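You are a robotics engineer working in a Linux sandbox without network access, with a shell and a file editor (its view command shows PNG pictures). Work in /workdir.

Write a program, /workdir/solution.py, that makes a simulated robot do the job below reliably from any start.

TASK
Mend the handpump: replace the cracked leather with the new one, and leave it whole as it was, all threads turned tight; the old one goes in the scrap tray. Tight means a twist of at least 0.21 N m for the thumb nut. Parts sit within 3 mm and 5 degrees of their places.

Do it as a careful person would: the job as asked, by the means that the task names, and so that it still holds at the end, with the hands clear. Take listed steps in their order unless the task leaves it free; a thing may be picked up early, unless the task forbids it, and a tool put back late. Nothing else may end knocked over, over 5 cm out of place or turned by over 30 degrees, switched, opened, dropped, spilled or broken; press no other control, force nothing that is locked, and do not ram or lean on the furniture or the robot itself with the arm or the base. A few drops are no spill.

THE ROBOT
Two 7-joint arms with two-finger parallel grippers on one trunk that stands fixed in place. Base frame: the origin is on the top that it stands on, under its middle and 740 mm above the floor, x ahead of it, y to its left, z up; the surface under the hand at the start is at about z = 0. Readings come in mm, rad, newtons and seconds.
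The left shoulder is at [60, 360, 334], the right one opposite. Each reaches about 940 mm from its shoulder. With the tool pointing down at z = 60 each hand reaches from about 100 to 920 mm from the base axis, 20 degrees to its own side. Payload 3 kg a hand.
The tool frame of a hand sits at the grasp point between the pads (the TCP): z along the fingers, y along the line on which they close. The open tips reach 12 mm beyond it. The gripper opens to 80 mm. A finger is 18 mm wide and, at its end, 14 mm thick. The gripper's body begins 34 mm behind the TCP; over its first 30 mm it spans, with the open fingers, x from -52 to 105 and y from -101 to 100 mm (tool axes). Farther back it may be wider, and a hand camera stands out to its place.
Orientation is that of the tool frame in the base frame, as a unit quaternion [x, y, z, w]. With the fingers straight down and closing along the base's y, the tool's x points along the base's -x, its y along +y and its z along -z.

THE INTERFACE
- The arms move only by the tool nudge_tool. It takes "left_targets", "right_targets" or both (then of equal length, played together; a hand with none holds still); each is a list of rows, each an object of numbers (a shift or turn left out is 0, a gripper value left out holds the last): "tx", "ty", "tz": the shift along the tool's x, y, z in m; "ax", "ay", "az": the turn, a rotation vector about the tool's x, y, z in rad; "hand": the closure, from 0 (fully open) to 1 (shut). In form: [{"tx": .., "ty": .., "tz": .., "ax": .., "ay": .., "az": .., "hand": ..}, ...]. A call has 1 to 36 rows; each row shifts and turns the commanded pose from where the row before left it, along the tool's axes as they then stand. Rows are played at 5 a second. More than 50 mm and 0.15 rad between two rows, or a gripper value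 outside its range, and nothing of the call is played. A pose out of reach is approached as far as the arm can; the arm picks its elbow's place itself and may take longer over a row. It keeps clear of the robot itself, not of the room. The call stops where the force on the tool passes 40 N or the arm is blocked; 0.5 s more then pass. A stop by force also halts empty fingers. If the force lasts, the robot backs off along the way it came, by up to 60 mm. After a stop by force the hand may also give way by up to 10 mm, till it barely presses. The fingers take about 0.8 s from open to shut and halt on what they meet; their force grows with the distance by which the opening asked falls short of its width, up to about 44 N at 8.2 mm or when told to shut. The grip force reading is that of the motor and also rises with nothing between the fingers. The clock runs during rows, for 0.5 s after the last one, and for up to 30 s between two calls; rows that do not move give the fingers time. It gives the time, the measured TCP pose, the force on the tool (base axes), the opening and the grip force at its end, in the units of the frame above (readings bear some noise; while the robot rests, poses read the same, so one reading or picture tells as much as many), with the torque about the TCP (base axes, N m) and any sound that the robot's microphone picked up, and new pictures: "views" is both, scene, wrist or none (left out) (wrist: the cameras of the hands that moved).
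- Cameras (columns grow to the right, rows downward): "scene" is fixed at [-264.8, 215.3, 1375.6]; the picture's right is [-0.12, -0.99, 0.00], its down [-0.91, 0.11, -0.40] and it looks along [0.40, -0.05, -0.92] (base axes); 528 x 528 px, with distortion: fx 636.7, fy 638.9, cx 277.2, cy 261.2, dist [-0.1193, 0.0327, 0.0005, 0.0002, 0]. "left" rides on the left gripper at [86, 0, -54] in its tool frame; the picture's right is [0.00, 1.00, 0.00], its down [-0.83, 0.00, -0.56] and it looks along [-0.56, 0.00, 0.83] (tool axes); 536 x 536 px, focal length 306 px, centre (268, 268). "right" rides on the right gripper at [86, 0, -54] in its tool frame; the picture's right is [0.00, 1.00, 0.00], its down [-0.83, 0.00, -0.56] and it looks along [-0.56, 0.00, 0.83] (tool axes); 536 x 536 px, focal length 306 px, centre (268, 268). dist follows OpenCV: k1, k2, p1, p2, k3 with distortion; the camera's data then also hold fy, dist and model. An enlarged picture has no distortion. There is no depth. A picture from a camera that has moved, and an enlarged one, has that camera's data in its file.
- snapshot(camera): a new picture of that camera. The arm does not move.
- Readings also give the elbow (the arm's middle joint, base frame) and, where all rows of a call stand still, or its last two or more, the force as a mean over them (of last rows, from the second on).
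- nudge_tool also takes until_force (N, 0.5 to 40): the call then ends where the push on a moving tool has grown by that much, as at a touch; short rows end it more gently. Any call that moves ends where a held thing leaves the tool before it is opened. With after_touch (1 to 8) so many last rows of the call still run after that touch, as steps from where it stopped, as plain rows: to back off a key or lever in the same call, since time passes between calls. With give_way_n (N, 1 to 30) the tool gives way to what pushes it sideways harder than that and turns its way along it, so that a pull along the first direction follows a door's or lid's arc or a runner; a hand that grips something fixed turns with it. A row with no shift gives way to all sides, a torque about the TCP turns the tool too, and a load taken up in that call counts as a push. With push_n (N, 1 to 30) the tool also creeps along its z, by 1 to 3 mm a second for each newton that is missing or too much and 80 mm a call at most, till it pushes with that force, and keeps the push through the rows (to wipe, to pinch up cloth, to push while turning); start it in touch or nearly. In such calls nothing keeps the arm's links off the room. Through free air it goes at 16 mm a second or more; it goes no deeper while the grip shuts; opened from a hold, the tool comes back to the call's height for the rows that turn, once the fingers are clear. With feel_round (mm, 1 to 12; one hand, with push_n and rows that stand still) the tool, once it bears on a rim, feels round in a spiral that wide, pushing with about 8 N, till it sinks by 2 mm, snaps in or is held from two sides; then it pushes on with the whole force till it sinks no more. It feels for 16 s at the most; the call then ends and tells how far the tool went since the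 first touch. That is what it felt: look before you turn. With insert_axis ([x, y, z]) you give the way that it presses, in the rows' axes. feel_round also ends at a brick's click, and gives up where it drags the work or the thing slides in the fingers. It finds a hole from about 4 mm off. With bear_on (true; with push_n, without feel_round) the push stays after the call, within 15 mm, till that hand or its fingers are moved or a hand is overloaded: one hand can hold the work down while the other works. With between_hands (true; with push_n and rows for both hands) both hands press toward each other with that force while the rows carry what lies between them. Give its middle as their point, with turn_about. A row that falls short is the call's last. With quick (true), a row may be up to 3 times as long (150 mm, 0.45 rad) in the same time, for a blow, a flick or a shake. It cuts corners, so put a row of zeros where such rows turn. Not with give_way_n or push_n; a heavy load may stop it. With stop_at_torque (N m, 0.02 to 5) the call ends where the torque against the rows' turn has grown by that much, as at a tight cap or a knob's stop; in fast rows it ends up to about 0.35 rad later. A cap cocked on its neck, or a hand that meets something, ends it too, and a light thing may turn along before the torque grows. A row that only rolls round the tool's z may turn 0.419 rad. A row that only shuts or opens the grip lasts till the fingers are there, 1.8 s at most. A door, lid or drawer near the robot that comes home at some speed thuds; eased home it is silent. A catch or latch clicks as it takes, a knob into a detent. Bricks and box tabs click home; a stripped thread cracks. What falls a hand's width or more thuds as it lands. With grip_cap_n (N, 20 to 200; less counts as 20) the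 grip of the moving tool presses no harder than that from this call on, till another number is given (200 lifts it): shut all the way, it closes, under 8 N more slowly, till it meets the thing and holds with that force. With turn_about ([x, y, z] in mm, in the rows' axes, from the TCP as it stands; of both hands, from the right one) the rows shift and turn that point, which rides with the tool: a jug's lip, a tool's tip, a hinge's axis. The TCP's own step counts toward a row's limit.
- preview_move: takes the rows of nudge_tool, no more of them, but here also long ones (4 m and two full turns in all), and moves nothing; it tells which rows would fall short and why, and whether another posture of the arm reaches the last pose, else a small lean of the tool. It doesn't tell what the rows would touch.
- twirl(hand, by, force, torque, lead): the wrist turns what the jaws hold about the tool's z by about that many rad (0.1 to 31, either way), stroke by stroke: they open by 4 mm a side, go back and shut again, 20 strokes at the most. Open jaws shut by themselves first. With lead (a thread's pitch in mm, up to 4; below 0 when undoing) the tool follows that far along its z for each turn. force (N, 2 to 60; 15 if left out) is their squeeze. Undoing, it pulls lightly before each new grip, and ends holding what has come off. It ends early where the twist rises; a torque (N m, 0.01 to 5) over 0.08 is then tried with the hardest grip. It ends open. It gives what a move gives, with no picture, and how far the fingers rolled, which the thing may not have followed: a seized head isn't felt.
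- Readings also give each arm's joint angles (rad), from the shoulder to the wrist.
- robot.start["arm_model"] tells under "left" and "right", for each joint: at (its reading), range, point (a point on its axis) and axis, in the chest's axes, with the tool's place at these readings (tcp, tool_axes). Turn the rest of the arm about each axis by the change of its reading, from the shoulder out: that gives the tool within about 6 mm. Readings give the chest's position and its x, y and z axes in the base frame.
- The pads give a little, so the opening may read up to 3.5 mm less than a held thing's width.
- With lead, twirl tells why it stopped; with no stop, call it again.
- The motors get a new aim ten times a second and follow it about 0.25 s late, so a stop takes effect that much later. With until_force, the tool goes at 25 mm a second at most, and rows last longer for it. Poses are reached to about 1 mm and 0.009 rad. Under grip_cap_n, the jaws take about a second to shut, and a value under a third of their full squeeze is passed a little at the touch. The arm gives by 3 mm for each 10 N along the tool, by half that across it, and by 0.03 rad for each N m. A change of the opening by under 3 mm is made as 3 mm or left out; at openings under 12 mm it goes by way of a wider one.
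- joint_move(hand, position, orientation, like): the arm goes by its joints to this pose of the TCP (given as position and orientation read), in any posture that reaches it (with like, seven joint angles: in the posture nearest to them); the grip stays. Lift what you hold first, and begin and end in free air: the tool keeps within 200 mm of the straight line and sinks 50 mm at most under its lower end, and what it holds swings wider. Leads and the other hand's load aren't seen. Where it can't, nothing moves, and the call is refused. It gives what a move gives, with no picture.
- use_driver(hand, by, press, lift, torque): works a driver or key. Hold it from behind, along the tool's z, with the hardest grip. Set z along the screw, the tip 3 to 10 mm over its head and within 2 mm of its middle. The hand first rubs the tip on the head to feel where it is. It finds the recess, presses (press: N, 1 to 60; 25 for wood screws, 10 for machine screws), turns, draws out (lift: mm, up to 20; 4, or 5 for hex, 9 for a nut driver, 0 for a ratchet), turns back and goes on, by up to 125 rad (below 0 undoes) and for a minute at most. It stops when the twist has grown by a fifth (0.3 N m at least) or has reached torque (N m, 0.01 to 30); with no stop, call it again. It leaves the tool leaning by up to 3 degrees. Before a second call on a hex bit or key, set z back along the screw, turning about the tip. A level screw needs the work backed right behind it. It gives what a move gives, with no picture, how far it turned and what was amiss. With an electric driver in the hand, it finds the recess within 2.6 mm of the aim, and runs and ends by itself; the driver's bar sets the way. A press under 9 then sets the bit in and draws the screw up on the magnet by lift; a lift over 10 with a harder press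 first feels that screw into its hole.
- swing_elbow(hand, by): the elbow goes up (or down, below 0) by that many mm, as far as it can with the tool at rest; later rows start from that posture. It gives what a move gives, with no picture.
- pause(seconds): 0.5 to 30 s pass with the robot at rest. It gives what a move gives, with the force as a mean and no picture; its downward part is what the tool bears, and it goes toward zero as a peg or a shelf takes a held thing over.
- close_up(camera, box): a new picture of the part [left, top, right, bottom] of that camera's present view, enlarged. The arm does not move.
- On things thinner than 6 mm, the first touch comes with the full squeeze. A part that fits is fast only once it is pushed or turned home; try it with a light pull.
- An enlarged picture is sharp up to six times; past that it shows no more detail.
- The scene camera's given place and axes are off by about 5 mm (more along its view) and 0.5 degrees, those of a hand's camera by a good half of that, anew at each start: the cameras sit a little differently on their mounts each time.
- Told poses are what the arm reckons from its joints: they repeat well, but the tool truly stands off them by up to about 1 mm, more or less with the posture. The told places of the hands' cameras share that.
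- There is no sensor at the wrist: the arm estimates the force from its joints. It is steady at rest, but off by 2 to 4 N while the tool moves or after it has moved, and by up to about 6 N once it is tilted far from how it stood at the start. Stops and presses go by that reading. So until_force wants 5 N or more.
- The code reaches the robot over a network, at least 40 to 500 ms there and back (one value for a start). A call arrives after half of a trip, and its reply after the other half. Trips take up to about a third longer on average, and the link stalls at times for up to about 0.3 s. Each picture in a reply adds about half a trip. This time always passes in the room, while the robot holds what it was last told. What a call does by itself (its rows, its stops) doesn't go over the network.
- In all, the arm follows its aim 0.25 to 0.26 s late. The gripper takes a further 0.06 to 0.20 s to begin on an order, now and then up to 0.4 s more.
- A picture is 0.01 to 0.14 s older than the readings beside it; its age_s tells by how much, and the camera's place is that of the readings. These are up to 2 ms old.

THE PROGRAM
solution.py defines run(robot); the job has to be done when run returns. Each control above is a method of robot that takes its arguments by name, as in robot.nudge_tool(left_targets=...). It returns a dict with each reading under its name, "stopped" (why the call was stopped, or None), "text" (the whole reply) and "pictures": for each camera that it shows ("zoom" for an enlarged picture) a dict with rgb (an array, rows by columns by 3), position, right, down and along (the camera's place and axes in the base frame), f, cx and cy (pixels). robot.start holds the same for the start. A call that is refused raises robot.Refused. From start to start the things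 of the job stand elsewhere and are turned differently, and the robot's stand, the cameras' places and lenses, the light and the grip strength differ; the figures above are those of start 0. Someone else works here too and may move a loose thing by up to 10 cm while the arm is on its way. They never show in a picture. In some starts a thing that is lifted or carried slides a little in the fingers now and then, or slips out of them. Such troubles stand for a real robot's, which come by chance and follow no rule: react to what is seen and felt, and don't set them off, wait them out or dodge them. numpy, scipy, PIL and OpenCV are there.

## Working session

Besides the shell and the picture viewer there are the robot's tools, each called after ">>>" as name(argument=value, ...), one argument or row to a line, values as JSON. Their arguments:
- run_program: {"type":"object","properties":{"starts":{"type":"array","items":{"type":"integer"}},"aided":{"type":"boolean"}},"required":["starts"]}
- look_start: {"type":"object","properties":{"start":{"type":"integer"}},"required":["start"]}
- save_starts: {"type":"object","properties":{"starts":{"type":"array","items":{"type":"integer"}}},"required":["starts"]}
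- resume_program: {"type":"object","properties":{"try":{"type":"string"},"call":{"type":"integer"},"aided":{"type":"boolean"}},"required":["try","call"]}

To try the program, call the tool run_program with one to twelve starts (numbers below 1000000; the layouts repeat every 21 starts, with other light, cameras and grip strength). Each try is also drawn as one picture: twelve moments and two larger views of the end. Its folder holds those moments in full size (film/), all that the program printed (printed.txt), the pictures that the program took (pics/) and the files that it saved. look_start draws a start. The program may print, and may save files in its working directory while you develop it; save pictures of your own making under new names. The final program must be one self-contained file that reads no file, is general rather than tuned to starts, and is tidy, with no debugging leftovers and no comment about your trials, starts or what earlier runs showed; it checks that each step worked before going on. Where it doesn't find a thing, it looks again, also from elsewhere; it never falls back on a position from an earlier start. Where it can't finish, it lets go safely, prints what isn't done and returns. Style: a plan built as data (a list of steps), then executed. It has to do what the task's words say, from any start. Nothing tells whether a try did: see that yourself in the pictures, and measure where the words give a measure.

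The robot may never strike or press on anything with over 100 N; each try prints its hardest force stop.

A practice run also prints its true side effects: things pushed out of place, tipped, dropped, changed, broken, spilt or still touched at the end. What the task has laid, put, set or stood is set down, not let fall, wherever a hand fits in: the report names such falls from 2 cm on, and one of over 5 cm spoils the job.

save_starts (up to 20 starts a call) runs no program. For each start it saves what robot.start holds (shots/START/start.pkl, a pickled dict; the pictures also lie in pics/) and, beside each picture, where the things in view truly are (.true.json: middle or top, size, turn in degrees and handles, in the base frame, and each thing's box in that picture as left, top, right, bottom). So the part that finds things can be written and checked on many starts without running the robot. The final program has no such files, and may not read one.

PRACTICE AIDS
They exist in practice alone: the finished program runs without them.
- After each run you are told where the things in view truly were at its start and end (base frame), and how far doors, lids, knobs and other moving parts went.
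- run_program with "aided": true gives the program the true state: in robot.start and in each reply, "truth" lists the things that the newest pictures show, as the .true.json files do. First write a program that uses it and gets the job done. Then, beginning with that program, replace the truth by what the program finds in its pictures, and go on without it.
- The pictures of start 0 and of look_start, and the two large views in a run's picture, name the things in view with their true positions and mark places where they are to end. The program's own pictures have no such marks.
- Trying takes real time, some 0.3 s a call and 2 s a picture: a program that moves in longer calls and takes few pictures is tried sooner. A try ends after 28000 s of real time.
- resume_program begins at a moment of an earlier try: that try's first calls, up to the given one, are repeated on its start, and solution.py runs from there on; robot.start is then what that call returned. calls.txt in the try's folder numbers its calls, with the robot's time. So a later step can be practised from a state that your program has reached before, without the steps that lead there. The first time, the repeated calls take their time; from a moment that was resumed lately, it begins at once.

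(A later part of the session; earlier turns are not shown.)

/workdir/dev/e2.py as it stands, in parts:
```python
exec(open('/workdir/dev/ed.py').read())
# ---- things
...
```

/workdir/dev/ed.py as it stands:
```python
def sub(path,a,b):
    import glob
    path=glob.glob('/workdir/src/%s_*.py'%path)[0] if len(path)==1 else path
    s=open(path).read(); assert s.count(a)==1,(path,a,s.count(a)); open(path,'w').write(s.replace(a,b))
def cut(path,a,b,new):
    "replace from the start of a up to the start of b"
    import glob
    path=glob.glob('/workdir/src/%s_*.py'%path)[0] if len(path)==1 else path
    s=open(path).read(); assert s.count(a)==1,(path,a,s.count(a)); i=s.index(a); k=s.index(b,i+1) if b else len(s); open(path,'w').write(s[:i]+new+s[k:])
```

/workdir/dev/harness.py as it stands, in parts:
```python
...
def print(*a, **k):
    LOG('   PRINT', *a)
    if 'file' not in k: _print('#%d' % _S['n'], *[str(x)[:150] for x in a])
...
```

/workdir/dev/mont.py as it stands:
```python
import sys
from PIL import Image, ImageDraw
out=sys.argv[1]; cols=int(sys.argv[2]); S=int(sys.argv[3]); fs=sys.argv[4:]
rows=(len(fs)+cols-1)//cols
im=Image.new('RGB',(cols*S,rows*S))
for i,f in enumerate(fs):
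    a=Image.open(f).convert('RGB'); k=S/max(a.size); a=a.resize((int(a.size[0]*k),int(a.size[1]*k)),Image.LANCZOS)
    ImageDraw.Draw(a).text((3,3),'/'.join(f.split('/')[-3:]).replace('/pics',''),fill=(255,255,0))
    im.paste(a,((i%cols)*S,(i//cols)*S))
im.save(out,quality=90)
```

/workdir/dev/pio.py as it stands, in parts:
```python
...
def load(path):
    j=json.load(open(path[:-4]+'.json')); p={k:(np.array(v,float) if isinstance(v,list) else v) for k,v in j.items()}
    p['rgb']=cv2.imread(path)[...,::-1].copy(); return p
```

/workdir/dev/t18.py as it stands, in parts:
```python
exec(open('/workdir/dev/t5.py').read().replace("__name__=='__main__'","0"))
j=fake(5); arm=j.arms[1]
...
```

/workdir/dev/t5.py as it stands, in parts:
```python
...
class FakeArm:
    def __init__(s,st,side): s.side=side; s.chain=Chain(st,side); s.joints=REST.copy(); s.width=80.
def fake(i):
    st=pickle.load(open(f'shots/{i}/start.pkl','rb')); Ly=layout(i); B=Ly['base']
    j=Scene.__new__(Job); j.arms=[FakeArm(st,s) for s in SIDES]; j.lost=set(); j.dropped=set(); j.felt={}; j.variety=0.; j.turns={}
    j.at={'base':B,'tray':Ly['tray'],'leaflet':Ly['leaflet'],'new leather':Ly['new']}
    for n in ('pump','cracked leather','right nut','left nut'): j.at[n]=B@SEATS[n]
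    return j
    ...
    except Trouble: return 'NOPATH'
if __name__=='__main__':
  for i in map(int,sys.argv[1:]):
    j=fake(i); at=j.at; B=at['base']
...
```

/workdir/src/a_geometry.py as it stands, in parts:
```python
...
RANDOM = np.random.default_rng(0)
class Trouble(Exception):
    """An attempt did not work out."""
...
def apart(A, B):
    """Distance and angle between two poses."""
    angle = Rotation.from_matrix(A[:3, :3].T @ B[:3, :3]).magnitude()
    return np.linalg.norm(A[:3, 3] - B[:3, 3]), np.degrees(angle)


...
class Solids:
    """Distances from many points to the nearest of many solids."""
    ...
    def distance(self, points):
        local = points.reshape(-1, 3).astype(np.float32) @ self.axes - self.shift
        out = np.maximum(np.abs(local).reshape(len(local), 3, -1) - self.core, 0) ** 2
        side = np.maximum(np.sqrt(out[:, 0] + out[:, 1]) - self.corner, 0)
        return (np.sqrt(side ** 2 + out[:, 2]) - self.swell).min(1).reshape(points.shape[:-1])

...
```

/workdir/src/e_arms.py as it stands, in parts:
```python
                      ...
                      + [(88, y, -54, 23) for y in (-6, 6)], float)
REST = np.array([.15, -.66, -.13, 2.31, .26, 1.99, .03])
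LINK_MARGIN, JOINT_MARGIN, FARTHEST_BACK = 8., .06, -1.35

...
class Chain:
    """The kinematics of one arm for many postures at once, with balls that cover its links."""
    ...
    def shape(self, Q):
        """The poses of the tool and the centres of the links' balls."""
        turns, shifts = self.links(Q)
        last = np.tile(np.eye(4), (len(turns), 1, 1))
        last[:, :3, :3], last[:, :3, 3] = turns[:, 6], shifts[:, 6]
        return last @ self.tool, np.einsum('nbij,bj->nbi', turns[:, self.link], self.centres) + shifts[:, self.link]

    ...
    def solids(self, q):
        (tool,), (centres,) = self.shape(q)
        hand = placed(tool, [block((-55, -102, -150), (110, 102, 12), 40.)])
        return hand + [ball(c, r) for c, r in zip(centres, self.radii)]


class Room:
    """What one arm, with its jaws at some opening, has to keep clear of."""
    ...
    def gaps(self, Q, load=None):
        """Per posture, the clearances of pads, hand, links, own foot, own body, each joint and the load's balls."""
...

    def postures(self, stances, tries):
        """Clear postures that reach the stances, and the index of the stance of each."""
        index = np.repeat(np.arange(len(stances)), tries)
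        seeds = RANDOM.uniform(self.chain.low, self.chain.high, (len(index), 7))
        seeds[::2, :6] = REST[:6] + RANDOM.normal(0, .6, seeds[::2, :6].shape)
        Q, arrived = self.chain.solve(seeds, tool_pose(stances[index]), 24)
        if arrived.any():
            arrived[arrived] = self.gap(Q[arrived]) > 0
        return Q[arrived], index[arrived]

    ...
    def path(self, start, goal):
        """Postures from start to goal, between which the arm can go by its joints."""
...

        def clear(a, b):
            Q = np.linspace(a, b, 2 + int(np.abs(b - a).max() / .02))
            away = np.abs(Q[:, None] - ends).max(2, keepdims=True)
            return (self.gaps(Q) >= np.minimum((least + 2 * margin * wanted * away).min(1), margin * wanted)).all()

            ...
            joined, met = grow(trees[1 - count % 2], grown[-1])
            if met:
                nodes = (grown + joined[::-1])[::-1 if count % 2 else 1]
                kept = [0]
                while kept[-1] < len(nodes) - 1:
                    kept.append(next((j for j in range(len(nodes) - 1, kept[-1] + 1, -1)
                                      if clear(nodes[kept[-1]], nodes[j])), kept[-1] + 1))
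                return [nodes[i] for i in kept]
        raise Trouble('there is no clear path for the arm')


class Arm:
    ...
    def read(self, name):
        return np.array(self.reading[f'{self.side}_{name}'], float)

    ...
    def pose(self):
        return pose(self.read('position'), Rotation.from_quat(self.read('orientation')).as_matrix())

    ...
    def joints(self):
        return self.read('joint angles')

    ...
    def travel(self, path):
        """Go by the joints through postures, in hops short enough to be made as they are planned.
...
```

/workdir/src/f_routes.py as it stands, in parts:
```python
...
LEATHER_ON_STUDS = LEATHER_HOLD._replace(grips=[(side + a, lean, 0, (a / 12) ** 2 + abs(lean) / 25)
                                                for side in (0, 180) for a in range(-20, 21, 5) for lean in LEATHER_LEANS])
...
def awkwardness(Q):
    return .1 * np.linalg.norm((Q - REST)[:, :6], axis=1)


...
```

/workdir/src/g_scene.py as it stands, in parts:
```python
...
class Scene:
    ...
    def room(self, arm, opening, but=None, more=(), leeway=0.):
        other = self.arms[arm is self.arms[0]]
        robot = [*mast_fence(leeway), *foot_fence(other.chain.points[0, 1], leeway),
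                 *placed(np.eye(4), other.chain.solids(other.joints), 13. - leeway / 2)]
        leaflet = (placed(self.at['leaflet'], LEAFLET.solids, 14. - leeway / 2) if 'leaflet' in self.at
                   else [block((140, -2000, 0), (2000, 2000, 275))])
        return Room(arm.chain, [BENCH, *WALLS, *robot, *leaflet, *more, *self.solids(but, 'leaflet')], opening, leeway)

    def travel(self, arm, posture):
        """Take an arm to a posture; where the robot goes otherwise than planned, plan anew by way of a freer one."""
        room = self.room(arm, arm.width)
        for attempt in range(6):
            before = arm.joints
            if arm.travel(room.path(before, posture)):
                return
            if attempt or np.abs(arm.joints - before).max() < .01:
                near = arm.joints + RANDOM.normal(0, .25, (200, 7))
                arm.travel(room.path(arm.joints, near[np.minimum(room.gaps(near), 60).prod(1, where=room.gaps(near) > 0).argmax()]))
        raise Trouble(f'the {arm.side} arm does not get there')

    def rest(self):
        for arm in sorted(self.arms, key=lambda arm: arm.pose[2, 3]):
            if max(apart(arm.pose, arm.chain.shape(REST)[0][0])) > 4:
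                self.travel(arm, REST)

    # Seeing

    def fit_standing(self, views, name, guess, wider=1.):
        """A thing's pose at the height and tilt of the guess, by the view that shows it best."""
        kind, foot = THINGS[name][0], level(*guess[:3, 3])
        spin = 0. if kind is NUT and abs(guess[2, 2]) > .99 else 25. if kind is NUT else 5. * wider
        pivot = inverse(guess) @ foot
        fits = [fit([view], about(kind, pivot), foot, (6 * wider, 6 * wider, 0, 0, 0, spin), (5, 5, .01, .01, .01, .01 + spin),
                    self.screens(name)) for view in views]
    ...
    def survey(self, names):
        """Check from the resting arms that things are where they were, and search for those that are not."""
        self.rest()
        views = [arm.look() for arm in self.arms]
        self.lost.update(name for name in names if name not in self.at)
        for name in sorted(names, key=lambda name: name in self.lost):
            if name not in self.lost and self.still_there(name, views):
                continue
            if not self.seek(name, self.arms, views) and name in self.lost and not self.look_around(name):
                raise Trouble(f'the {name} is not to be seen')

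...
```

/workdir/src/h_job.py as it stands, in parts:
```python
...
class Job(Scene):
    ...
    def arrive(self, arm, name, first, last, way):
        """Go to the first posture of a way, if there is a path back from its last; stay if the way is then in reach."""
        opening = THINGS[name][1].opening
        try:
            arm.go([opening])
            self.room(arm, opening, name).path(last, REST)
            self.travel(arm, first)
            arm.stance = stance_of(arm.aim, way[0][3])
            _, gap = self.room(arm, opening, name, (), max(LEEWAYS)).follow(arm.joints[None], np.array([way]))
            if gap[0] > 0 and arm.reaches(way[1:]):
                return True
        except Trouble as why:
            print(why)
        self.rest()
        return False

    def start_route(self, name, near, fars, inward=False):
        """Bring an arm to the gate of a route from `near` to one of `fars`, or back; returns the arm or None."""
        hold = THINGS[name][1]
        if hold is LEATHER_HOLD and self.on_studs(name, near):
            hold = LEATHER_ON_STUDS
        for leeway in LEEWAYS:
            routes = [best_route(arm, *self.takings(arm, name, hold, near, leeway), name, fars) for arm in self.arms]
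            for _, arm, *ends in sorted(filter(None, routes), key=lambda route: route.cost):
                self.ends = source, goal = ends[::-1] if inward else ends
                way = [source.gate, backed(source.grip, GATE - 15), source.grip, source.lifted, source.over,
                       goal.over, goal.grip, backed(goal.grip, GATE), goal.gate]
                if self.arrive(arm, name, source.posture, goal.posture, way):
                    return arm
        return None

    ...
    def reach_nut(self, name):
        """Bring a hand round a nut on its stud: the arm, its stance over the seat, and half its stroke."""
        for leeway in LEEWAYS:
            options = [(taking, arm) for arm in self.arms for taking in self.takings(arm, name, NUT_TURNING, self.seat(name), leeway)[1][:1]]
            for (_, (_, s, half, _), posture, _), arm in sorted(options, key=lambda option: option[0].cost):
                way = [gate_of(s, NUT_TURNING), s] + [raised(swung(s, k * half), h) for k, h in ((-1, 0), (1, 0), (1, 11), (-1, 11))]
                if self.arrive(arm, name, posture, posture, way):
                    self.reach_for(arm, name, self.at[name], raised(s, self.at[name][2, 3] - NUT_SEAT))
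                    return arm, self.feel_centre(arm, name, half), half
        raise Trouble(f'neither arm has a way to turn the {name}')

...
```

```bash
cd /workdir && sleep 420; grep -c . dev/t5?.txt; cat dev/t5?.txt | grep -E '^---|NOPATH|NO ROUTE|relay|new lea|t [0-9]{2}|t [0-9]+ [0-9]{2}' | cut -c1-170
```

```text
dev/t5a.txt:106
dev/t5b.txt:66
--- 0 [186.  80.] [138. -95.]
left nu 0 r c2.1 [56, 250] [430.  25.] far [330. 150. 430.] path 3 NOPATH t 3 17
new lea 1 l c3.3 [158, 398] [ 90. -12.] far [138. -95. -31.] path 3 3 t 6 0
left nu 1 r c1.4 [54, 257] [90. 25.] far [330. 150.  90.] path NOPATH 4 t 3 16
--- 1 [186. -70.] [ 120. -231.]
new lea 1 l c6.5 [409, 140, 403, 163, 411, 173, 413, 153, 420, 171] [-70.  22.] far [ 120. -231.   14.] path 3 3 t 54 0
--- 2 [186. -20.] [ 111. -181.]
new lea 1 l c3.2 [325, 210] [80. 10.] far [ 111. -181.   30.] path 4 3 t 14 0
--- 3 [186.  30.] [  90. -187.]
new lea 1 l c5.5 [210, 287] [ 75. -25.] far [  90. -187.  -45.] path 3 2 t 13 2
--- 4 [186.  30.] [ 255. -247.]
left nu 0 r c2.5 [97, 335] [420.  25.] far [210. 210. 420.] path 4 4 t 3 13
new lea 1 l c1.5 [202, 302] [-95.   0.] far [ 255. -247.  -92.] path 4 4 t 11 1
left nu 1 r c1.9 [107, 325] [420.  25.] far [210. 210. 420.] path 4 5 t 3 10
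--- 5 [136. -20.] [  -2. -198.]
right n 0 l c2.4 [265, 18] [-40.  25.] far [ 210. -210.  -40.] path 5 NOPATH t 6 15
pump    0 r c5.3 [3, 25] [-90. -48.] far [300. -30. -30.] path 4 3 t 11 1
new lea 1 l c4.6 [190, 129, 214, 122] [75. 16.] far [  -2. -198.   58.] path 3 4 t 23 5
right n 1 l c1.5 [256, 17] [-60.  25.] far [ 210. -210.  -50.] path 5 4 t 4 10
--- 6 [136. -20.] [  75. -217.]
cracked 0 r c6.2 [170, 120] [-110.  -25.] far [ 237.  291. -138.] path 3 4 t 11 5
  relay [54, 0, 55, 0] ('left', np.float64(6.9), array([108.,  16.]), '(90.0 -210.0 0.0 y-30.0 t0.0)')
new leather 1 NO ROUTE [191, 130, 185, 119, 234, 151, 217, 154, 244, 164, 243, 174]
--- 7 [186.  30.] [ 181. -163.]
new lea 1 l c2.7 [214, 277] [-90.   0.] far [ 181. -163.   93.] path 5 5 t 9 2
--- 8 [186.  30.] [  94. -163.]
new lea 1 l c2.5 [213, 281] [90.  0.] far [  94. -163.   14.] path 5 5 t 11 1
--- 9 [186.  30.] [ 111. -164.]
--- 11 [186.  30.] [ 121. -184.]
new lea 1 l c3.0 [185, 322] [80.  0.] far [ 121. -184.  119.] path 3 4 t 11 0
--- 12 [186.  30.] [ 114. -126.]
left nu 0 r c2.4 [98, 351] [90. 25.] far [420. 180.  90.] path 4 5 t 3 13
new lea 1 l c2.3 [189, 326] [-90.   0.] far [ 114. -126.  -50.] path 4 4 t 7 1
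left nu 1 r c1.1 [104, 316] [90. 25.] far [420. 180.  90.] path 4 4 t 4 11
--- 13 [186. -20.] [ 187. -209.]
cracked 0 r c2.5 [294, 199] [-95.   0.] far [ 243.  283. -131.] path 4 6 t 10 1
new lea 1 l c1.6 [284, 189] [90.  0.] far [ 187. -209.   70.] path 3 2 t 9 0
--- 14 [186.  30.] [ 116. -194.]
new lea 1 l c7.5 [212, 293] [ 70. -25.] far [ 116. -194.  -53.] path NOPATH NOPATH t 11 18
--- 15 [136.  80.] [ 170. -113.]
left nu 0 r c2.4 [0, 199] [420.  25.] far [270. 180. 390.] path 4 4 t 2 14
cracked 0 r c5.5 [115, 226] [-70.   0.] far [241. 350. -55.] path 2 NOPATH t 6 7
new lea 1 l c2.6 [110, 248] [-90.  10.] far [ 170. -113.  -43.] path 3 4 t 9 1
left nu 1 r c1.5 [0, 172] [410.  25.] far [270. 180. 400.] path 5 NOPATH t 2 15
--- 16 [136.  80.] [  78. -171.]
  relay [121, 14] ('left', np.float64(3.5), array([44., 10.]), '(90.0 -150.0 0.0 y180.0 t0.0)')
new lea 1 l c2.7 [97, 205] [ 90. -12.] far [  90. -150.   -0.] path 5 3 t 87 2
```

```bash
cd /workdir && pkill -f t5.py; export OMP_NUM_THREADS=1; cat > dev/t30.py <<'E'
__name__='x'; exec(open('/workdir/dev/t5.py').read())
bad=[]
def pathlen(room,q):
    t=time.time()
    try: n=len(room.path(REST,q))
    except Trouble: n='NOPATH'
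    if time.time()-t>5: bad.append((room,q)); print('  ',n,'q',q,'gaps',room.gaps(q[None])[0].round(),flush=True); pickle.dump(bad,open('dev/bad_%s.pkl'%sys.argv[1],'wb'))
    return n
import __main__; __main__.Room=Room
Room.__module__=Chain.__module__=Solids.__module__='__main__'
src=open('/workdir/dev/t5.py').read(); exec(src[src.index("  for i in map"):].replace('\n  ','\n')[2:])
E
(timeout 500 python3 dev/t30.py 0 4 5 > dev/t5a.txt 2>&1 &) ; timeout 500 python3 dev/t30.py 14 15 12 > dev/t5b.txt 2>&1; sleep 20; grep -h -A1 -E 'gaps|Error' dev/t5?.txt | cut -c1-200
```

```text
   4 q [ 0.65  0.59  0.73  1.84 -0.3   1.3  -2.77] gaps [ 51.  35.  36. 355. 229. 216. 108. 207. 114. 251. 176.  81.]
turn l l n0 | r n159 c5.5 [66. 25.] h34 p4
--
   3 q [ 0.56  0.64  0.86  1.83 -0.4   1.35 -2.76] gaps [ 51.  38.  33. 354. 227. 225. 103. 194. 115. 240. 171.  82.]
   NOPATH q [ 0.58  0.9   0.68  1.54 -0.55  1.36 -2.94] gaps [ 64.  36.  71. 375. 245. 223.  77. 213. 138. 225. 170.  65.]
left nu 0 r c2.1 [56, 250] [430.  25.] far [330. 150. 430.] path 3 NOPATH t 3 18
--
   NOPATH q [ 0.63  0.86  0.65  1.59 -0.65  1.34 -3.19] gaps [ 52.  42.  64. 366. 240. 217.  81. 215. 138. 215. 172.  40.]
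   4 q [ 0.64  0.61  0.83  1.83 -0.49  1.38 -3.02] gaps [ 59.  28.  15. 350. 224. 216. 105. 197. 115. 231. 169.  57.]
left nu 1 r c1.4 [54, 257] [90. 25.] far [330. 150.  90.] path NOPATH 4 t 3 14
--
   4 q [ 0.66  0.41  0.72  2.04 -0.36  1.25 -3.11] gaps [ 59.  52.  34. 326. 207. 214. 126. 208.  93. 245. 177.  47.]
left nu 0 r c2.8 [91, 328] [90. 25.] far [210. 270. -60.] path 4 5 t 4 7
--
   5 q [ 0.83  0.27  0.48  2.18  0.07  1.12 -2.73] gaps [ 42.  16.  61. 323. 207. 197. 140. 232.  80. 273. 164.  86.]
   5 q [ 0.95  0.81  0.37  1.55 -0.11  1.23 -2.69] gaps [ 67.  13.  23. 389. 255. 185.  86. 243. 139. 270. 175.  90.]
right n 0 l c2.3 [277, 24] [-50.  25.] far [ 210. -210.  -50.] path 5 5 t 3 15
--
   5 q [ 0.29  1.54  1.44  2.21 -1.72  1.3   0.56] gaps [ 54.  29.  12. 223. 167. 252.  12. 137.  77. 108. 177. 146.]
new lea 1 l c3.6 [185, 145] [85. 10.] far [  -2. -198.   68.] path 5 4 t 11 6
--
   5 q [ 1.17  0.3   0.05  2.08  0.14  1.18 -2.87] gaps [ 42.  16.  33. 340. 219. 163. 137. 275.  90. 266. 169.  72.]
left nu 0 r c2.2 [99, 308] [410.  25.] far [420.  90. 410.] path 5 4 t 3 8
--
   6 q [ 1.13  0.54  0.16  1.96  0.02  1.07 -2.92] gaps [ 52.  37.  25. 342. 227. 168. 113. 264. 101. 278. 158.  67.]
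right n 1 l c1.2 [331, 106] [-90.  25.] far [ 180. -120.  -60.] path 6 4 t 5 6
--
   NOPATH q [ 0.83  0.45  0.54  1.96 -0.01  1.17 -2.61] gaps [ 42.  16.  29. 350. 226. 197. 122. 227. 101. 279. 168.  98.]
turn l l n0 | r n79 c8.3 [48. 25.] h21 pNOPATH
--
   4 q [ 1.15  0.37  0.16  1.99  0.21  1.16 -2.64] gaps [ 37.   2.  30. 354. 229. 165. 130. 264.  98. 260. 167.  95.]
   4 q [ 1.    0.68  0.04  1.73  0.35  1.06 -2.51] gaps [ 48.   8.  40. 384. 255. 181.  99. 277. 125. 246. 157. 108.]
left nu 0 r c2.7 [0, 188] [400.  25.] far [300. 180. 370.] path 4 4 t 1 13
--
   NOPATH q [ 0.7   1.15  0.95  1.33 -0.95  1.14 -0.44] gaps [ 51.   4.  10. 385. 251. 211.  52. 186. 116. 185. 165. 245.]
cracked 0 r c4.7 [114, 258] [-70.   0.] far [241. 350. -55.] path 3 NOPATH t 8 9
--
   5 q [ 0.92  0.82  0.28  1.49 -0.16  1.3  -2.95] gaps [ 51.  35.  62. 394. 258. 189.  85. 252. 132. 264. 177.  63.]
   NOPATH q [ 0.95  0.42  0.41  1.95  0.04  1.19 -2.68] gaps [ 42.  16.  25. 354. 229. 185. 125. 239. 103. 276. 171.  91.]
left nu 1 r c1.6 [0, 170] [410.  25.] far [300. 180. 420.] path 5 NOPATH t 1 14
--
   4 q [ 1.34  0.33 -0.05  2.05  0.03  1.2  -3.13] gaps [ 52.  45.  37. 339. 219. 147. 133. 276.  93. 277. 171.  46.]
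turn l l n0 | r n269 c4.3 [72. 25.] h45 p4
```

```bash
cd /workdir && export OMP_NUM_THREADS=1; cat > dev/t31.py <<'E'
exec(open('/workdir/dev/rep.py').read())
bad=[b for f in ('dev/bad_0.pkl','dev/bad_14.pkl') for b in pickle.load(open(f,'rb'))]
def path(self, start, goal):
    """Postures from start to goal, between which the arm can go by its joints."""
    ends = np.array([start, goal])
    least, wanted = self.gaps(ends) - 1.5, np.array([1, 1, 1.3, .7, .7] + 7 * [.8])

    def clear(Q):
        away = np.abs(Q[:, None] - ends).max(2, keepdims=True)
        return (self.gaps(Q) >= np.minimum((least + 2 * margin * wanted * away).min(1), margin * wanted)).all(1)

    def line(a, b):
        return np.linspace(a, b, 2 + int(np.abs(b - a).max() / .02))[1:]

    def grow(tree, towards):
        branch = min(tree, key=lambda nodes: np.linalg.norm((nodes[-1] - towards)*W))
        whole = line(branch[-1], towards)
        for Q in np.array_split(whole, 1 + len(whole) // 15):
            free = clear(Q).cumprod().sum()
            if free > 3 or free == len(Q):
                branch = branch + [Q[free - 1 - 2 * (free < len(Q))]]
                tree.append(branch)
            if free < len(Q):
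                return branch, False
        return branch, True

    trees = [[start]], [[goal]]
    for count, margin in enumerate(np.linspace(32., 8., N)):
        tree = trees[count % 2]
        if MODE==0:
            sample = ends[RANDOM.integers(2)] if count % 3 else REST
            sample = goal if count == 0 else sample + RANDOM.normal(0, RANDOM.uniform(.1, 1.), 7)
        else:
            centre = REST if count % 5 == 4 else start + RANDOM.random() * (goal - start) if count%5<MODE else tree[RANDOM.integers(len(tree))][-1]
            samples = centre + RANDOM.normal(0, RANDOM.uniform(.1, .6), (12, 7))
            sample = goal if count == 0 else samples[np.minimum(self.gaps(samples)/wanted,60).min(1).argmax()]
        grown, _ = grow(tree, sample)
        joined, met = grow(trees[1 - count % 2], grown[-1])
        if met:
            nodes = (grown + joined[::-1])[::-1 if count % 2 else 1]
            kept = [0]
            while kept[-1] < len(nodes) - 1:
                kept.append(next((j for j in range(len(nodes) - 1, kept[-1] + 1, -1)
                                  if clear(line(nodes[kept[-1]], nodes[j])).all()), kept[-1] + 1))
            return [nodes[i] for i in kept],margin
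    return [],0
N=600
for MODE,W in eval(sys.argv[1]):
    W=np.array(W); t=time.time(); out=[path(r,REST,q) for r,q in bad]
    print(MODE,W,'%.1fs'%((time.time()-t)/len(bad)),[(len(p),round(m)) for p,m in out],flush=True)
E
(python3 dev/t31.py "[(0,1),(2,1),(1,1)]" > dev/t5a.txt &); python3 dev/t31.py "[(0,[1,1,1,1,.5,.5,.3]),(2,[1,1,1,1,.5,.5,.3]),(4,[1,1,1,1,.5,.5,.3])]"; sleep 15; cat dev/t5a.txt
```

```text
0 [1.  1.  1.  1.  0.5 0.5 0.3] 2.6s [(0, 0), (5, 14), (5, 11), (0, 0), (0, 0), (6, 27), (4, 17), (4, 11), (5, 19), (5, 23), (5, 30), (5, 13), (6, 10), (6, 22), (0, 0), (4, 15), (5, 15), (4, 17)]
2 [1.  1.  1.  1.  0.5 0.5 0.3] 3.5s [(4, 18), (4, 11), (5, 9), (0, 0), (4, 11), (5, 16), (5, 20), (4, 21), (5, 30), (4, 24), (4, 23), (6, 15), (6, 20), (5, 21), (5, 12), (5, 18), (5, 9), (4, 22)]
4 [1.  1.  1.  1.  0.5 0.5 0.3] 3.6s [(4, 10), (4, 11), (0, 0), (0, 0), (0, 0), (4, 17), (4, 9), (4, 11), (7, 26), (4, 21), (6, 25), (0, 0), (3, 11), (5, 22), (6, 8), (4, 16), (5, 18), (4, 12)]
0 1 3.2s [(0, 0), (0, 0), (0, 0), (0, 0), (5, 8), (5, 28), (3, 22), (6, 11), (4, 11), (6, 19), (4, 22), (6, 14), (3, 14), (5, 14), (0, 0), (5, 14), (6, 14), (5, 21)]
2 1 3.0s [(0, 0), (6, 13), (4, 18), (4, 18), (5, 21), (3, 20), (4, 16), (4, 16), (5, 21), (6, 25), (5, 30), (5, 18), (5, 22), (4, 18), (4, 20), (5, 17), (5, 17), (5, 24)]
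1 1 2.8s [(5, 11), (6, 17), (4, 10), (4, 9), (3, 12), (4, 21), (3, 22), (4, 11), (5, 30), (5, 29), (4, 21), (5, 23), (5, 23), (3, 10), (4, 13), (5, 17), (6, 24), (5, 25)]
```

```bash
cd /workdir && export OMP_NUM_THREADS=1; cat > dev/t32.py <<'E'
s=open('/workdir/dev/t31.py').read(); exec(s[:s.index('N=600')])
N=1500; MODE=1; W=1
for k in (0,3):
    r,q=bad[k]; p,m=path(r,REST,q); print(k,m)
    for a,b in zip(p,p[1:]):
        Q=np.linspace(a,b,5)[1:]; T,C=r.chain.shape(Q)
        for t,c,g,qq in zip(T,C,r.gaps(Q),Q):
            d=r.solids.distance(c)-r.chain.radii; i=d.argmin()
            print(qq,t[:3,3].round(),t[:3,2].round(1),g[:5].round(),'link',r.chain.link[i],c[i].round())
E
python3 dev/t32.py
```

```text
0 26.380253502334888
[ 0.26 -0.5  -0.    2.3   0.06  1.65 -0.62] [ 380. -262.  421.] [-0.3 -0.  -1. ] [182. 107.  46. 268. 192.] link 2 [  -3. -434.  651.]
[ 0.37 -0.35  0.13  2.29 -0.14  1.31 -1.27] [ 443. -181.  382.] [-0.  -0.2 -1. ] [106.  47.  70. 294. 187.] link 0 [  85. -425.  334.]
[ 0.48 -0.19  0.26  2.28 -0.33  0.97 -1.92] [461. -54. 345.] [ 0.3 -0.2 -0.9] [ 67.  45.  94. 314. 182.] link 0 [  92. -422.  334.]
[ 0.59 -0.03  0.38  2.27 -0.53  0.64 -2.57] [402.  95. 308.] [ 0.4  0.1 -0.9] [ 77.  55.  52. 298. 177.] link 5 [328.  81. 462.]
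[ 0.64 -0.02  0.31  2.31 -0.62  0.49 -2.61] [404. 104. 303.] [ 0.5  0.2 -0.9] [ 71.  51.  61. 284. 169.] link 5 [323.  74. 452.]
[ 0.7  -0.02  0.24  2.35 -0.7   0.35 -2.64] [399. 112. 298.] [ 0.5  0.3 -0.8] [ 71.  49.  71. 269. 162.] link 0 [ 105. -414.  334.]
[ 0.75 -0.01  0.16  2.39 -0.79  0.2  -2.68] [389. 118. 293.] [ 0.5  0.4 -0.8] [ 78.  51.  84. 253. 154.] link 0 [ 108. -411.  334.]
[ 0.81 -0.    0.09  2.43 -0.87  0.06 -2.72] [373. 122. 288.] [ 0.4  0.5 -0.8] [ 77.  54. 100. 236. 147.] link 0 [ 110. -408.  334.]
[ 0.8   0.07  0.19  2.37 -0.77  0.15 -2.72] [347. 152. 264.] [ 0.4  0.4 -0.8] [ 75.  43.  76. 254. 157.] link 0 [ 110. -408.  334.]
[ 0.8   0.14  0.28  2.32 -0.66  0.24 -2.72] [315. 179. 240.] [ 0.3  0.4 -0.9] [ 88.  37.  62. 270. 167.] link 5 [248. 102. 420.]
[ 0.8   0.21  0.38  2.26 -0.56  0.32 -2.72] [274. 202. 216.] [ 0.2  0.3 -0.9] [ 94.  49.  50. 284. 177.] link 5 [217. 125. 438.]
[ 0.8   0.29  0.48  2.21 -0.45  0.41 -2.72] [226. 220. 195.] [ 0.1  0.3 -1. ] [ 84.  32.  51. 295. 186.] link 5 [193. 157. 426.]
[ 0.77  0.36  0.54  2.12 -0.41  0.64 -2.73] [225. 212. 174.] [ 0.1  0.1 -1. ] [ 86.  34.  45. 311. 198.] link 5 [203. 190. 414.]
[ 0.73  0.44  0.6   2.03 -0.37  0.86 -2.75] [219. 200. 160.] [ 0.  -0.1 -1. ] [ 67.  29.  42. 326. 209.] link 5 [215. 219. 401.]
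[ 0.69  0.51  0.67  1.93 -0.34  1.08 -2.76] [209. 185. 155.] [-0.1 -0.2 -1. ] [ 54.  30.  39. 341. 219.] link 5 [227. 243. 389.]
[ 0.65  0.59  0.73  1.84 -0.3   1.3  -2.77] [198. 169. 160.] [-0.2 -0.4 -0.9] [ 51.  35.  36. 355. 229.] link 5 [240. 262. 379.]
3 21.480987324883255
[ 0.18 -0.59  0.05  2.31  0.07  1.53 -0.46] [ 399. -268.  452.] [-0.1  0.  -1. ] [168. 112.  51. 279. 192.] link 0 [  72. -429.  334.]
[ 0.2  -0.52  0.22  2.31 -0.12  1.07 -0.96] [ 477. -186.  469.] [ 0.3 -0.1 -0.9] [ 82.  34.  70. 337. 186.] link 0 [  74. -428.  334.]
[ 0.23 -0.44  0.4   2.3  -0.31  0.61 -1.45] [494. -49. 503.] [ 0.7  0.1 -0.7] [ 74.  64.  91. 323. 180.] link 0 [  76. -428.  334.]
[ 0.26 -0.37  0.58  2.3  -0.5   0.15 -1.94] [418. 106. 529.] [ 0.7  0.5 -0.5] [ 81.  37.  93. 309. 174.] link 0 [  78. -428.  334.]
[ 0.15 -0.24  0.68  2.32 -0.52  0.15 -1.99] [439. 110. 444.] [ 0.6  0.4 -0.6] [ 97.  27. 108. 297. 171.] link 0 [  70. -429.  334.]
[ 0.05 -0.1   0.78  2.34 -0.55  0.14 -2.03] [446. 108. 369.] [ 0.6  0.4 -0.7] [ 85.  40.  99. 285. 168.] link 0 [  63. -430.  334.]
[-0.06  0.04  0.88  2.36 -0.57  0.14 -2.07] [443. 104. 306.] [ 0.4  0.4 -0.8] [ 41.  51. 108. 274. 165.] link 0 [  56. -430.  334.]
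[-0.16  0.17  0.99  2.37 -0.59  0.13 -2.12] [431. 101. 259.] [ 0.3  0.4 -0.8] [ 29.  30. 110. 265. 162.] link 0 [  49. -429.  334.]
[-0.04  0.23  0.96  2.32 -0.7   0.2  -2.22] [396. 138. 250.] [ 0.3  0.4 -0.9] [ 55.  40.  90. 269. 166.] link 0 [  57. -430.  334.]
[ 0.07  0.3   0.93  2.26 -0.8   0.26 -2.32] [360. 170. 240.] [ 0.3  0.4 -0.9] [ 92.  48.  61. 273. 170.] link 0 [  65. -430.  334.]
[ 0.19  0.36  0.9   2.21 -0.9   0.33 -2.41] [324. 199. 227.] [ 0.2  0.4 -0.9] [104.  48.  44. 277. 175.] link 5 [267. 103. 442.]
[ 0.31  0.42  0.87  2.15 -1.    0.39 -2.51] [287. 225. 212.] [ 0.2  0.4 -0.9] [121.  65.  44. 282. 179.] link 5 [232. 133. 429.]
[ 0.41  0.49  0.8   2.06 -0.92  0.59 -2.63] [304. 223. 185.] [ 0.2  0.2 -0.9] [128.  67.  31. 302. 191.] link 5 [245. 170. 413.]
[ 0.51  0.55  0.73  1.97 -0.84  0.78 -2.74] [313. 213. 156.] [ 0.2  0.  -1. ] [108.  69.  34. 316. 203.] link 5 [257. 204. 391.]
[ 0.61  0.62  0.66  1.88 -0.75  0.98 -2.85] [313. 198. 129.] [ 0.2 -0.2 -1. ] [ 87.  72.  44. 330. 214.] link 5 [265. 235. 363.]
[ 0.7   0.68  0.58  1.79 -0.67  1.17 -2.96] [305. 180. 106.] [ 0.1 -0.3 -0.9] [ 73.  52.  62. 344. 224.] link 5 [269. 262. 331.]
[ 0.69  0.73  0.6   1.74 -0.67  1.21 -3.02] [311. 181. 100.] [ 0.1 -0.4 -0.9] [ 71.  54.  59. 350. 228.] link 5 [283. 268. 324.]
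[ 0.67  0.77  0.62  1.69 -0.66  1.26 -3.08] [317. 181.  94.] [ 0.1 -0.4 -0.9] [ 64.  56.  58. 355. 232.] link 5 [298. 274. 316.]
[ 0.65  0.82  0.63  1.64 -0.65  1.3  -3.13] [324. 181.  87.] [ 0.  -0.4 -0.9] [ 58.  48.  60. 361. 236.] link 5 [314. 278. 308.]
[ 0.63  0.86  0.65  1.59 -0.65  1.34 -3.19] [330. 180.  81.] [ 0.  -0.4 -0.9] [ 52.  42.  64. 366. 240.] link 0 [ 101. -416.  334.]
```

```bash
cd /workdir && export OMP_NUM_THREADS=1; cat > dev/t33.py <<'E'
__name__='x'; exec(open('/workdir/dev/t5.py').read())
j=fake(1)
for q in (REST,[0,-.66,0,1.7,0,2.0,0],[0,-.66,0,1.6,0,2.2,0],[0,-.5,0,1.3,0,1.8,0],[-.1,-.5,0,1.4,0,1.9,0],[-.1,-.4,0,1.2,0,1.6,0]):
    q=np.array(q,float)
    for a in j.arms:
        T,C=a.chain.shape(q); print(q,T[0,:3,3].round(),T[0,:3,2].round(1),'elbow',C[0,8].round(),'wrist',C[0,-5].round(),j.room(a,80.).gaps(q[None])[0].round())
E
python3 dev/t33.py; grep -n "def path" -A40 dev/src_v3/e_*.py | grep -n -i -E "margin|least|wanted"
```

```text
[ 0.15 -0.66 -0.13  2.31  0.26  1.99  0.03] [298. 302. 473.] [-0.5 -0.3 -0.8] elbow [-66. 390. 634.] wrist [323. 380. 682.] [286. 180. 122. 223. 197. 265.  63. 267.  67. 254. 107. 199.]
[ 0.15 -0.66 -0.13  2.31  0.26  1.99  0.03] [ 298. -302.  473.] [-0.5  0.3 -0.8] elbow [ -66. -390.  634.] wrist [ 323. -380.  682.] [186. 120.  35. 223. 197. 265.  63. 267.  67. 254. 107. 199.]
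[ 0.   -0.66  0.    1.7   0.    2.    0.  ] [329. 360. 703.] [ 0.1  0.  -1. ] elbow [-69. 360. 634.] wrist [221. 365. 900.] [255. 217. 182. 439. 248. 280.  63. 280. 128. 280. 106. 202.]
[ 0.   -0.66  0.    1.7   0.    2.    0.  ] [ 329. -360.  703.] [ 0.1  0.  -1. ] elbow [ -69. -360.  634.] wrist [ 221. -365.  900.] [126.  80.  65. 439. 248. 280.  63. 280. 128. 280. 106. 202.]
[ 0.   -0.66  0.    1.6   0.    2.2   0.  ] [281. 360. 720.] [ 0.  0. -1.] elbow [-69. 360. 634.] wrist [193. 365. 927.] [304. 260. 174. 438. 255. 280.  63. 280. 138. 280.  86. 202.]
[ 0.   -0.66  0.    1.6   0.    2.2   0.  ] [ 281. -360.  720.] [ 0.  0. -1.] elbow [ -69. -360.  634.] wrist [ 193. -365.  927.] [126.  80.  65. 438. 255. 280.  63. 280. 138. 280.  86. 202.]
[ 0.  -0.5  0.   1.3  0.   1.8  0. ] [381. 360. 845.] [ 0.5  0.  -0.9] elbow [-19. 360. 651.] wrist [199. 365. 978.] [201. 192. 183. 501. 270. 280.  79. 280. 114. 280. 126. 202.]
[ 0.  -0.5  0.   1.3  0.   1.8  0. ] [ 381. -360.  846.] [ 0.5  0.  -0.9] elbow [ -19. -360.  651.] wrist [ 199. -365.  978.] [126.  80.  65. 501. 270. 280.  79. 280. 114. 280. 126. 202.]
[-0.1 -0.5  0.   1.4  0.   1.9  0. ] [381. 392. 789.] [ 0.3  0.  -0.9] elbow [-19. 352. 651.] wrist [229. 382. 954.] [197. 178. 177. 491. 266. 270.  79. 280. 124. 280. 116. 202.]
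[-0.1 -0.5  0.   1.4  0.   1.9  0. ] [ 381. -392.  789.] [ 0.3 -0.  -0.9] elbow [ -19. -352.  651.] wrist [ 229. -382.  954.] [ 94.  50.  73. 491. 266. 270.  79. 280. 124. 280. 116. 202.]
[-0.1 -0.4  0.   1.2  0.   1.6  0. ] [434. 398. 891.] [ 0.7  0.1 -0.7] elbow [ 13. 355. 657.] wrist [230. 382. 984.] [143. 152. 183. 507. 273. 270.  89. 280. 104. 280. 146. 202.]
[-0.1 -0.4  0.   1.2  0.   1.6  0. ] [ 434. -398.  891.] [ 0.7 -0.1 -0.7] elbow [  13. -355.  657.] wrist [ 230. -382.  984.] [ 89.  47.  70. 507. 273. 270.  89. 280. 104. 280. 146. 202.]
4:142-        least = self.gap(ends) - 1.5
8:146-            needed = np.minimum((least + 2.5 * margin * np.abs(Q[:, None] - ends).max(2)).min(1), margin)
24:162-        for count, margin in enumerate(np.linspace(16., 6., 1500)):
```

```bash
cd /workdir && python3 dev/mont.py dev/m0.png 4 400 shots/{0,15,16,1,5,9,14,18}/pics/000_scene.png; ls runs/023_start15/film | head -3; ls runs/023_start15 | head
```

```text
00_0s.png
01_40s.png
02_100s.png
calls.txt
film
film.png
log.txt
looks.pkl
pics
printed.txt
solution.py
state_0_0.pkl
state_10_444.pkl
```

View /workdir/dev/m0.png

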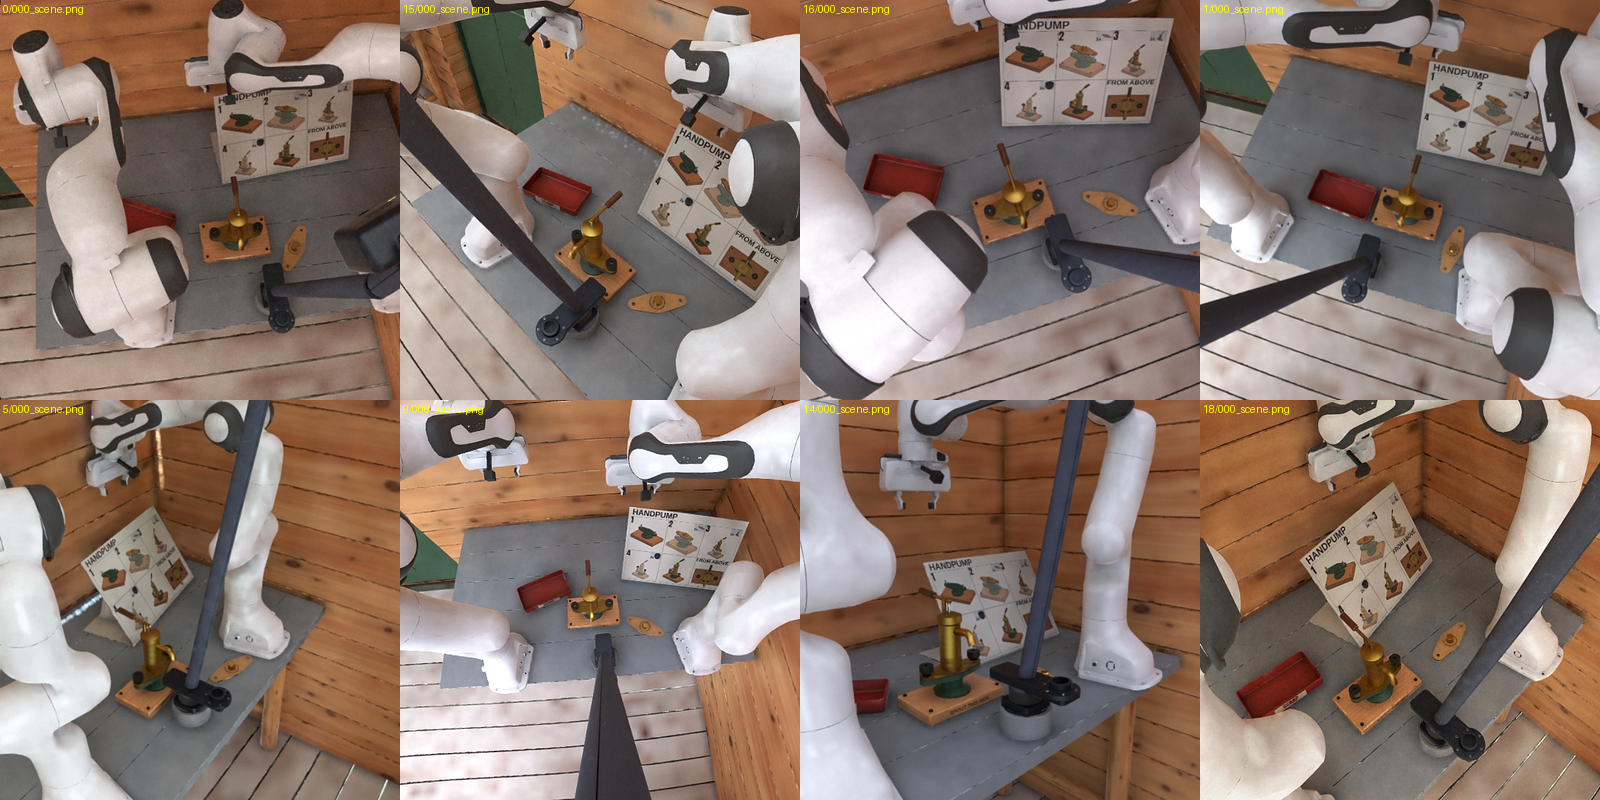

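```bash
cd /workdir && export OMP_NUM_THREADS=1; python3 - <<'E'
exec(open('dev/ed.py').read())
sub('e',"REST = np.array([.15, -.66, -.13, 2.31, .26, 1.99, .03])\n","""# The postures in which an arm overlooks the bench, and in which it is out of the other's way.
LOOKOUT = np.array([.15, -.66, -.13, 2.31, .26, 1.99, .03])
PARKED = np.array([0., -.66, 0., 1.72, 0., 2.15, 0.])
""")
sub('e',"seeds[::2, :6] = REST[:6]","seeds[::2, :6] = LOOKOUT[:6]")
cut('e',"        def clear(a, b):","        raise Trouble('there is no clear path",'''        def line(a, b):
            return np.linspace(a, b, 2 + int(np.abs(b - a).max() / .02))[1:]

        def clear(Q):
            away = np.abs(Q[:, None] - ends).max(2, keepdims=True)
            return (self.gaps(Q) >= np.minimum((least + 2 * margin * wanted * away).min(1), margin * wanted)).all(1)

        def grow(tree, towards):
            branch = min(tree, key=lambda nodes: np.linalg.norm(nodes[-1] - towards))
            whole = line(branch[-1], towards)
            for Q in np.array_split(whole, 1 + len(whole) // 15):
                free = clear(Q).cumprod().sum()
                if free > 3 or free == len(Q):
                    branch = branch + [Q[-1 if free == len(Q) else free - 3]]
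                    tree.append(branch)
                if free < len(Q):
                    return branch, False
            return branch, True

        trees = [[start]], [[goal]]
        for count, margin in enumerate(np.linspace(32., 8., 1200)):
            tree = trees[count % 2]
            centres = start + RANDOM.random() * (goal - start), PARKED, *[tree[i][-1] for i in RANDOM.integers(len(tree), size=3)]
            samples = centres[count % 5] + RANDOM.normal(0, RANDOM.uniform(.1, .6), (12, 7))
            grown, _ = grow(tree, self.freest(samples) if count else goal)
            joined, met = grow(trees[1 - count % 2], grown[-1])
            if met:
                nodes = (grown + joined[::-1])[::-1 if count % 2 else 1]
                kept = [0]
                while kept[-1] < len(nodes) - 1:
                    kept.append(next((j for j in range(len(nodes) - 1, kept[-1] + 1, -1)
                                      if clear(line(nodes[kept[-1]], nodes[j])).all()), kept[-1] + 1))
                return [nodes[i] for i in kept]
''')
sub('e',"    def postures(self, stances, tries):","""    def freest(self, Q):
        return Q[np.minimum(self.gaps(Q).min(1), 60).argmax()]

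    def postures(self, stances, tries):""")
sub('f',"(Q - REST)[:, :6]","(Q - LOOKOUT)[:, :6]")
cut('g',"                near = arm.joints + RANDOM","        raise Trouble(f'the {arm.side} arm does not get","                arm.travel(room.path(arm.joints, room.freest(arm.joints + RANDOM.normal(0, .25, (60, 7)))))\n")
cut('g',"    def rest(self):","    # Seeing",'''    def rest(self, posture):
        for arm in sorted(self.arms, key=lambda arm: arm.pose[2, 3]):
            if max(apart(arm.pose, arm.chain.shape(posture)[0][0])) > 4:
                self.travel(arm, posture)

''')
sub('g','''those that are not."""
        self.rest()''','''those that are not."""
        self.rest(LOOKOUT)''')
sub('g',"""                        self.rest()
                        return True
            self.rest()""","""                        self.rest(LOOKOUT)
                        return True
            self.rest(LOOKOUT)""")
sub('h',"path(last, REST)","path(last, PARKED)")
sub('h',"""            print(why)
        self.rest()""","""            print(why)
        self.rest(PARKED)""")
sub('h',"""            hold = LEATHER_ON_STUDS
""","""            hold = LEATHER_ON_STUDS
        self.rest(PARKED)
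""")
sub('h','''and half its stroke."""
''','''and half its stroke."""
        self.rest(PARKED)
''')
sub('/workdir/dev/t5.py',"s.joints=REST.copy()","s.joints=PARKED.copy()"); sub('/workdir/dev/t5.py',"room.path(REST,q)","room.path(PARKED,q)")
E
grep -n REST src/*; (timeout 1500 python3 dev/t5.py 0 1 2 3 4 5 6 7 8 9 10 > dev/t5a.txt 2>&1 &) ; (timeout 1500 python3 dev/t5.py 14 15 16 17 18 19 20 11 12 13 > dev/t5b.txt 2>&1 &); sleep 570;  grep -c . dev/t5?.txt
```

```text
src/c_vision.py:158:                                                flags=cv2.WARP_INVERSE_MAP | cv2.INTER_NEAREST, borderValue=np.nan)
dev/t5a.txt:73
dev/t5b.txt:95
```

```bash
cd /workdir && sleep 120; grep -c . dev/t5?.txt; cat dev/t5?.txt | grep -E '^---|NOPATH|NO ROUTE|relay|new lea|t [0-9]{2}|t [0-9]+ [0-9]{2}|c[5-9]\.[0-9] \[[0-9]+,' | cut -c1-170
```

```text
dev/t5a.txt:96
dev/t5b.txt:111
--- 0 [186.  80.] [138. -95.]
new lea 1 l c3.3 [165, 414] [ 90. -12.] far [138. -95. -31.] path 4 2 t 8 0
--- 1 [186. -70.] [ 120. -231.]
new lea 1 l c6.8 [384, 164, 365, 170, 407, 171, 427, 163, 410, 162] [-70.  22.] far [ 120. -231.   14.] path 3 2 t 53 0
--- 2 [186. -20.] [ 111. -181.]
new lea 1 l c3.5 [263, 219] [-85. -25.] far [ 111. -181. -135.] path 2 2 t 13 0
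pump    1 l c1.3 [33, 76] [ 90. -55.] far [360. 390.  90.] path 2 2 t 12 0
--- 3 [186.  30.] [  90. -187.]
new lea 1 l c5.5 [203, 320] [ 75. -25.] far [  90. -187.  -45.] path 4 3 t 13 1
--- 4 [186.  30.] [ 255. -247.]
new lea 1 l c1.5 [186, 292] [-85.   0.] far [ 255. -247.  -82.] path 4 3 t 13 1
--- 5 [136. -20.] [  -2. -198.]
new lea 1 l c3.4 [188, 142, 205, 139, 233, 160, 224, 162] [90. 10.] far [  -2. -198.   73.] path 5 4 t 45 2
--- 6 [136. -20.] [  75. -217.]
cracked 0 r c5.0 [190, 118] [-100.  -25.] far [ 237.  291. -128.] path NOPATH NOPATH t 10 26
  relay [49, 0] ('left', np.float64(7.2), array([58., 16.]), '(240.0 -180.0 0.0 y60.0 t0.0)')
new lea 1 l c6.2 [161, 126, 175, 136, 224, 149, 223, 150, 241, 158, 243, 162] [-110.  -12.] far [ 240. -180.   40.] path 4 4 t 109 1
pump    1 l c1.7 [6, 22] [ 45. -55.] far [420. 210.  45.] path 4 5 t 13 1
--- 7 [186.  30.] [ 181. -163.]
new lea 1 l c2.5 [203, 281] [85.  0.] far [ 181. -163.  -92.] path 4 2 t 12 1
--- 8 [186.  30.] [  94. -163.]
--- 14 [186.  30.] [ 116. -194.]
new lea 1 l c5.7 [212, 297] [ 75. -25.] far [ 116. -194.  -48.] path 6 3 t 13 1
--- 15 [136.  80.] [ 170. -113.]
cracked 0 r c5.9 [92, 215] [-70.  10.] far [241. 350. -55.] path 2 6 t 5 2
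new lea 1 l c2.5 [84, 221] [-90.  10.] far [ 170. -113.  -43.] path 3 4 t 12 1
--- 16 [136.  80.] [  78. -171.]
  relay [150, 11] ('left', np.float64(3.9), array([134.,  10.]), '(150.0 -180.0 0.0 y150.0 t0.0)')
new lea 1 l c4.1 [100, 204] [ 85. -25.] far [ 150. -180.  -35.] path 3 3 t 93 0
--- 17 [136. -20.] [   7. -177.]
cracked 0 r c1.9 [178, 121] [90. 10.] far [278. 275. 101.] path 2 3 t 11 0
new lea 1 l c4.0 [204, 131, 184, 128, 233, 169] [80.  0.] far [   7. -177.  117.] path 4 4 t 32 1
--- 18 [186.  30.] [ 173. -226.]
new lea 1 l c2.1 [207, 299] [85.  0.] far [ 173. -226.   96.] path 3 5 t 10 0
--- 19 [186. -70.] [ 226. -304.]
cracked 0 r c2.1 [367, 150] [-90. -12.] far [228. 203. -57.] path 2 3 t 10 0
new lea 1 l c2.3 [411, 151] [90.  0.] far [ 226. -304.  -27.] path 3 2 t 11 0
pump    1 l c1.4 [29, 105] [ 90. -48.] far [390. 330.  90.] path 2 2 t 13 0
--- 20 [186.  30.] [  89. -156.]
new lea 1 l c2.8 [209, 350] [90.  0.] far [  89. -156.  -37.] path 5 3 t 12 1
pump    1 l c1.0 [86, 23] [ 90. -55.] far [390. 450.  90.] path 2 2 t 11 0
--- 11 [186.  30.] [ 121. -184.]
new lea 1 l c3.4 [200, 289] [-95. -25.] far [ 121. -184.  -56.] path 3 3 t 13 1
--- 12 [186.  30.] [ 114. -126.]
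cracked 0 r c1.5 [191, 299] [-90.   0.] far [252. 263. -78.] path 2 3 t 12 0
new lea 1 l c2.2 [195, 327] [ 90. -12.] far [ 114. -126.  130.] path 2 2 t 9 0
pump    1 l c1.0 [74, 35] [ 90. -55.] far [420. 450.  90.] path 3 2 t 11 0
--- 13 [186. -20.] [ 187. -209.]
cracked 0 r c2.3 [303, 182] [-95.   0.] far [ 243.  283. -131.] path 2 3 t 11 0
new lea 1 l c1.6 [311, 209] [90.  0.] far [ 187. -209.   70.] path 3 2 t 12 0
```

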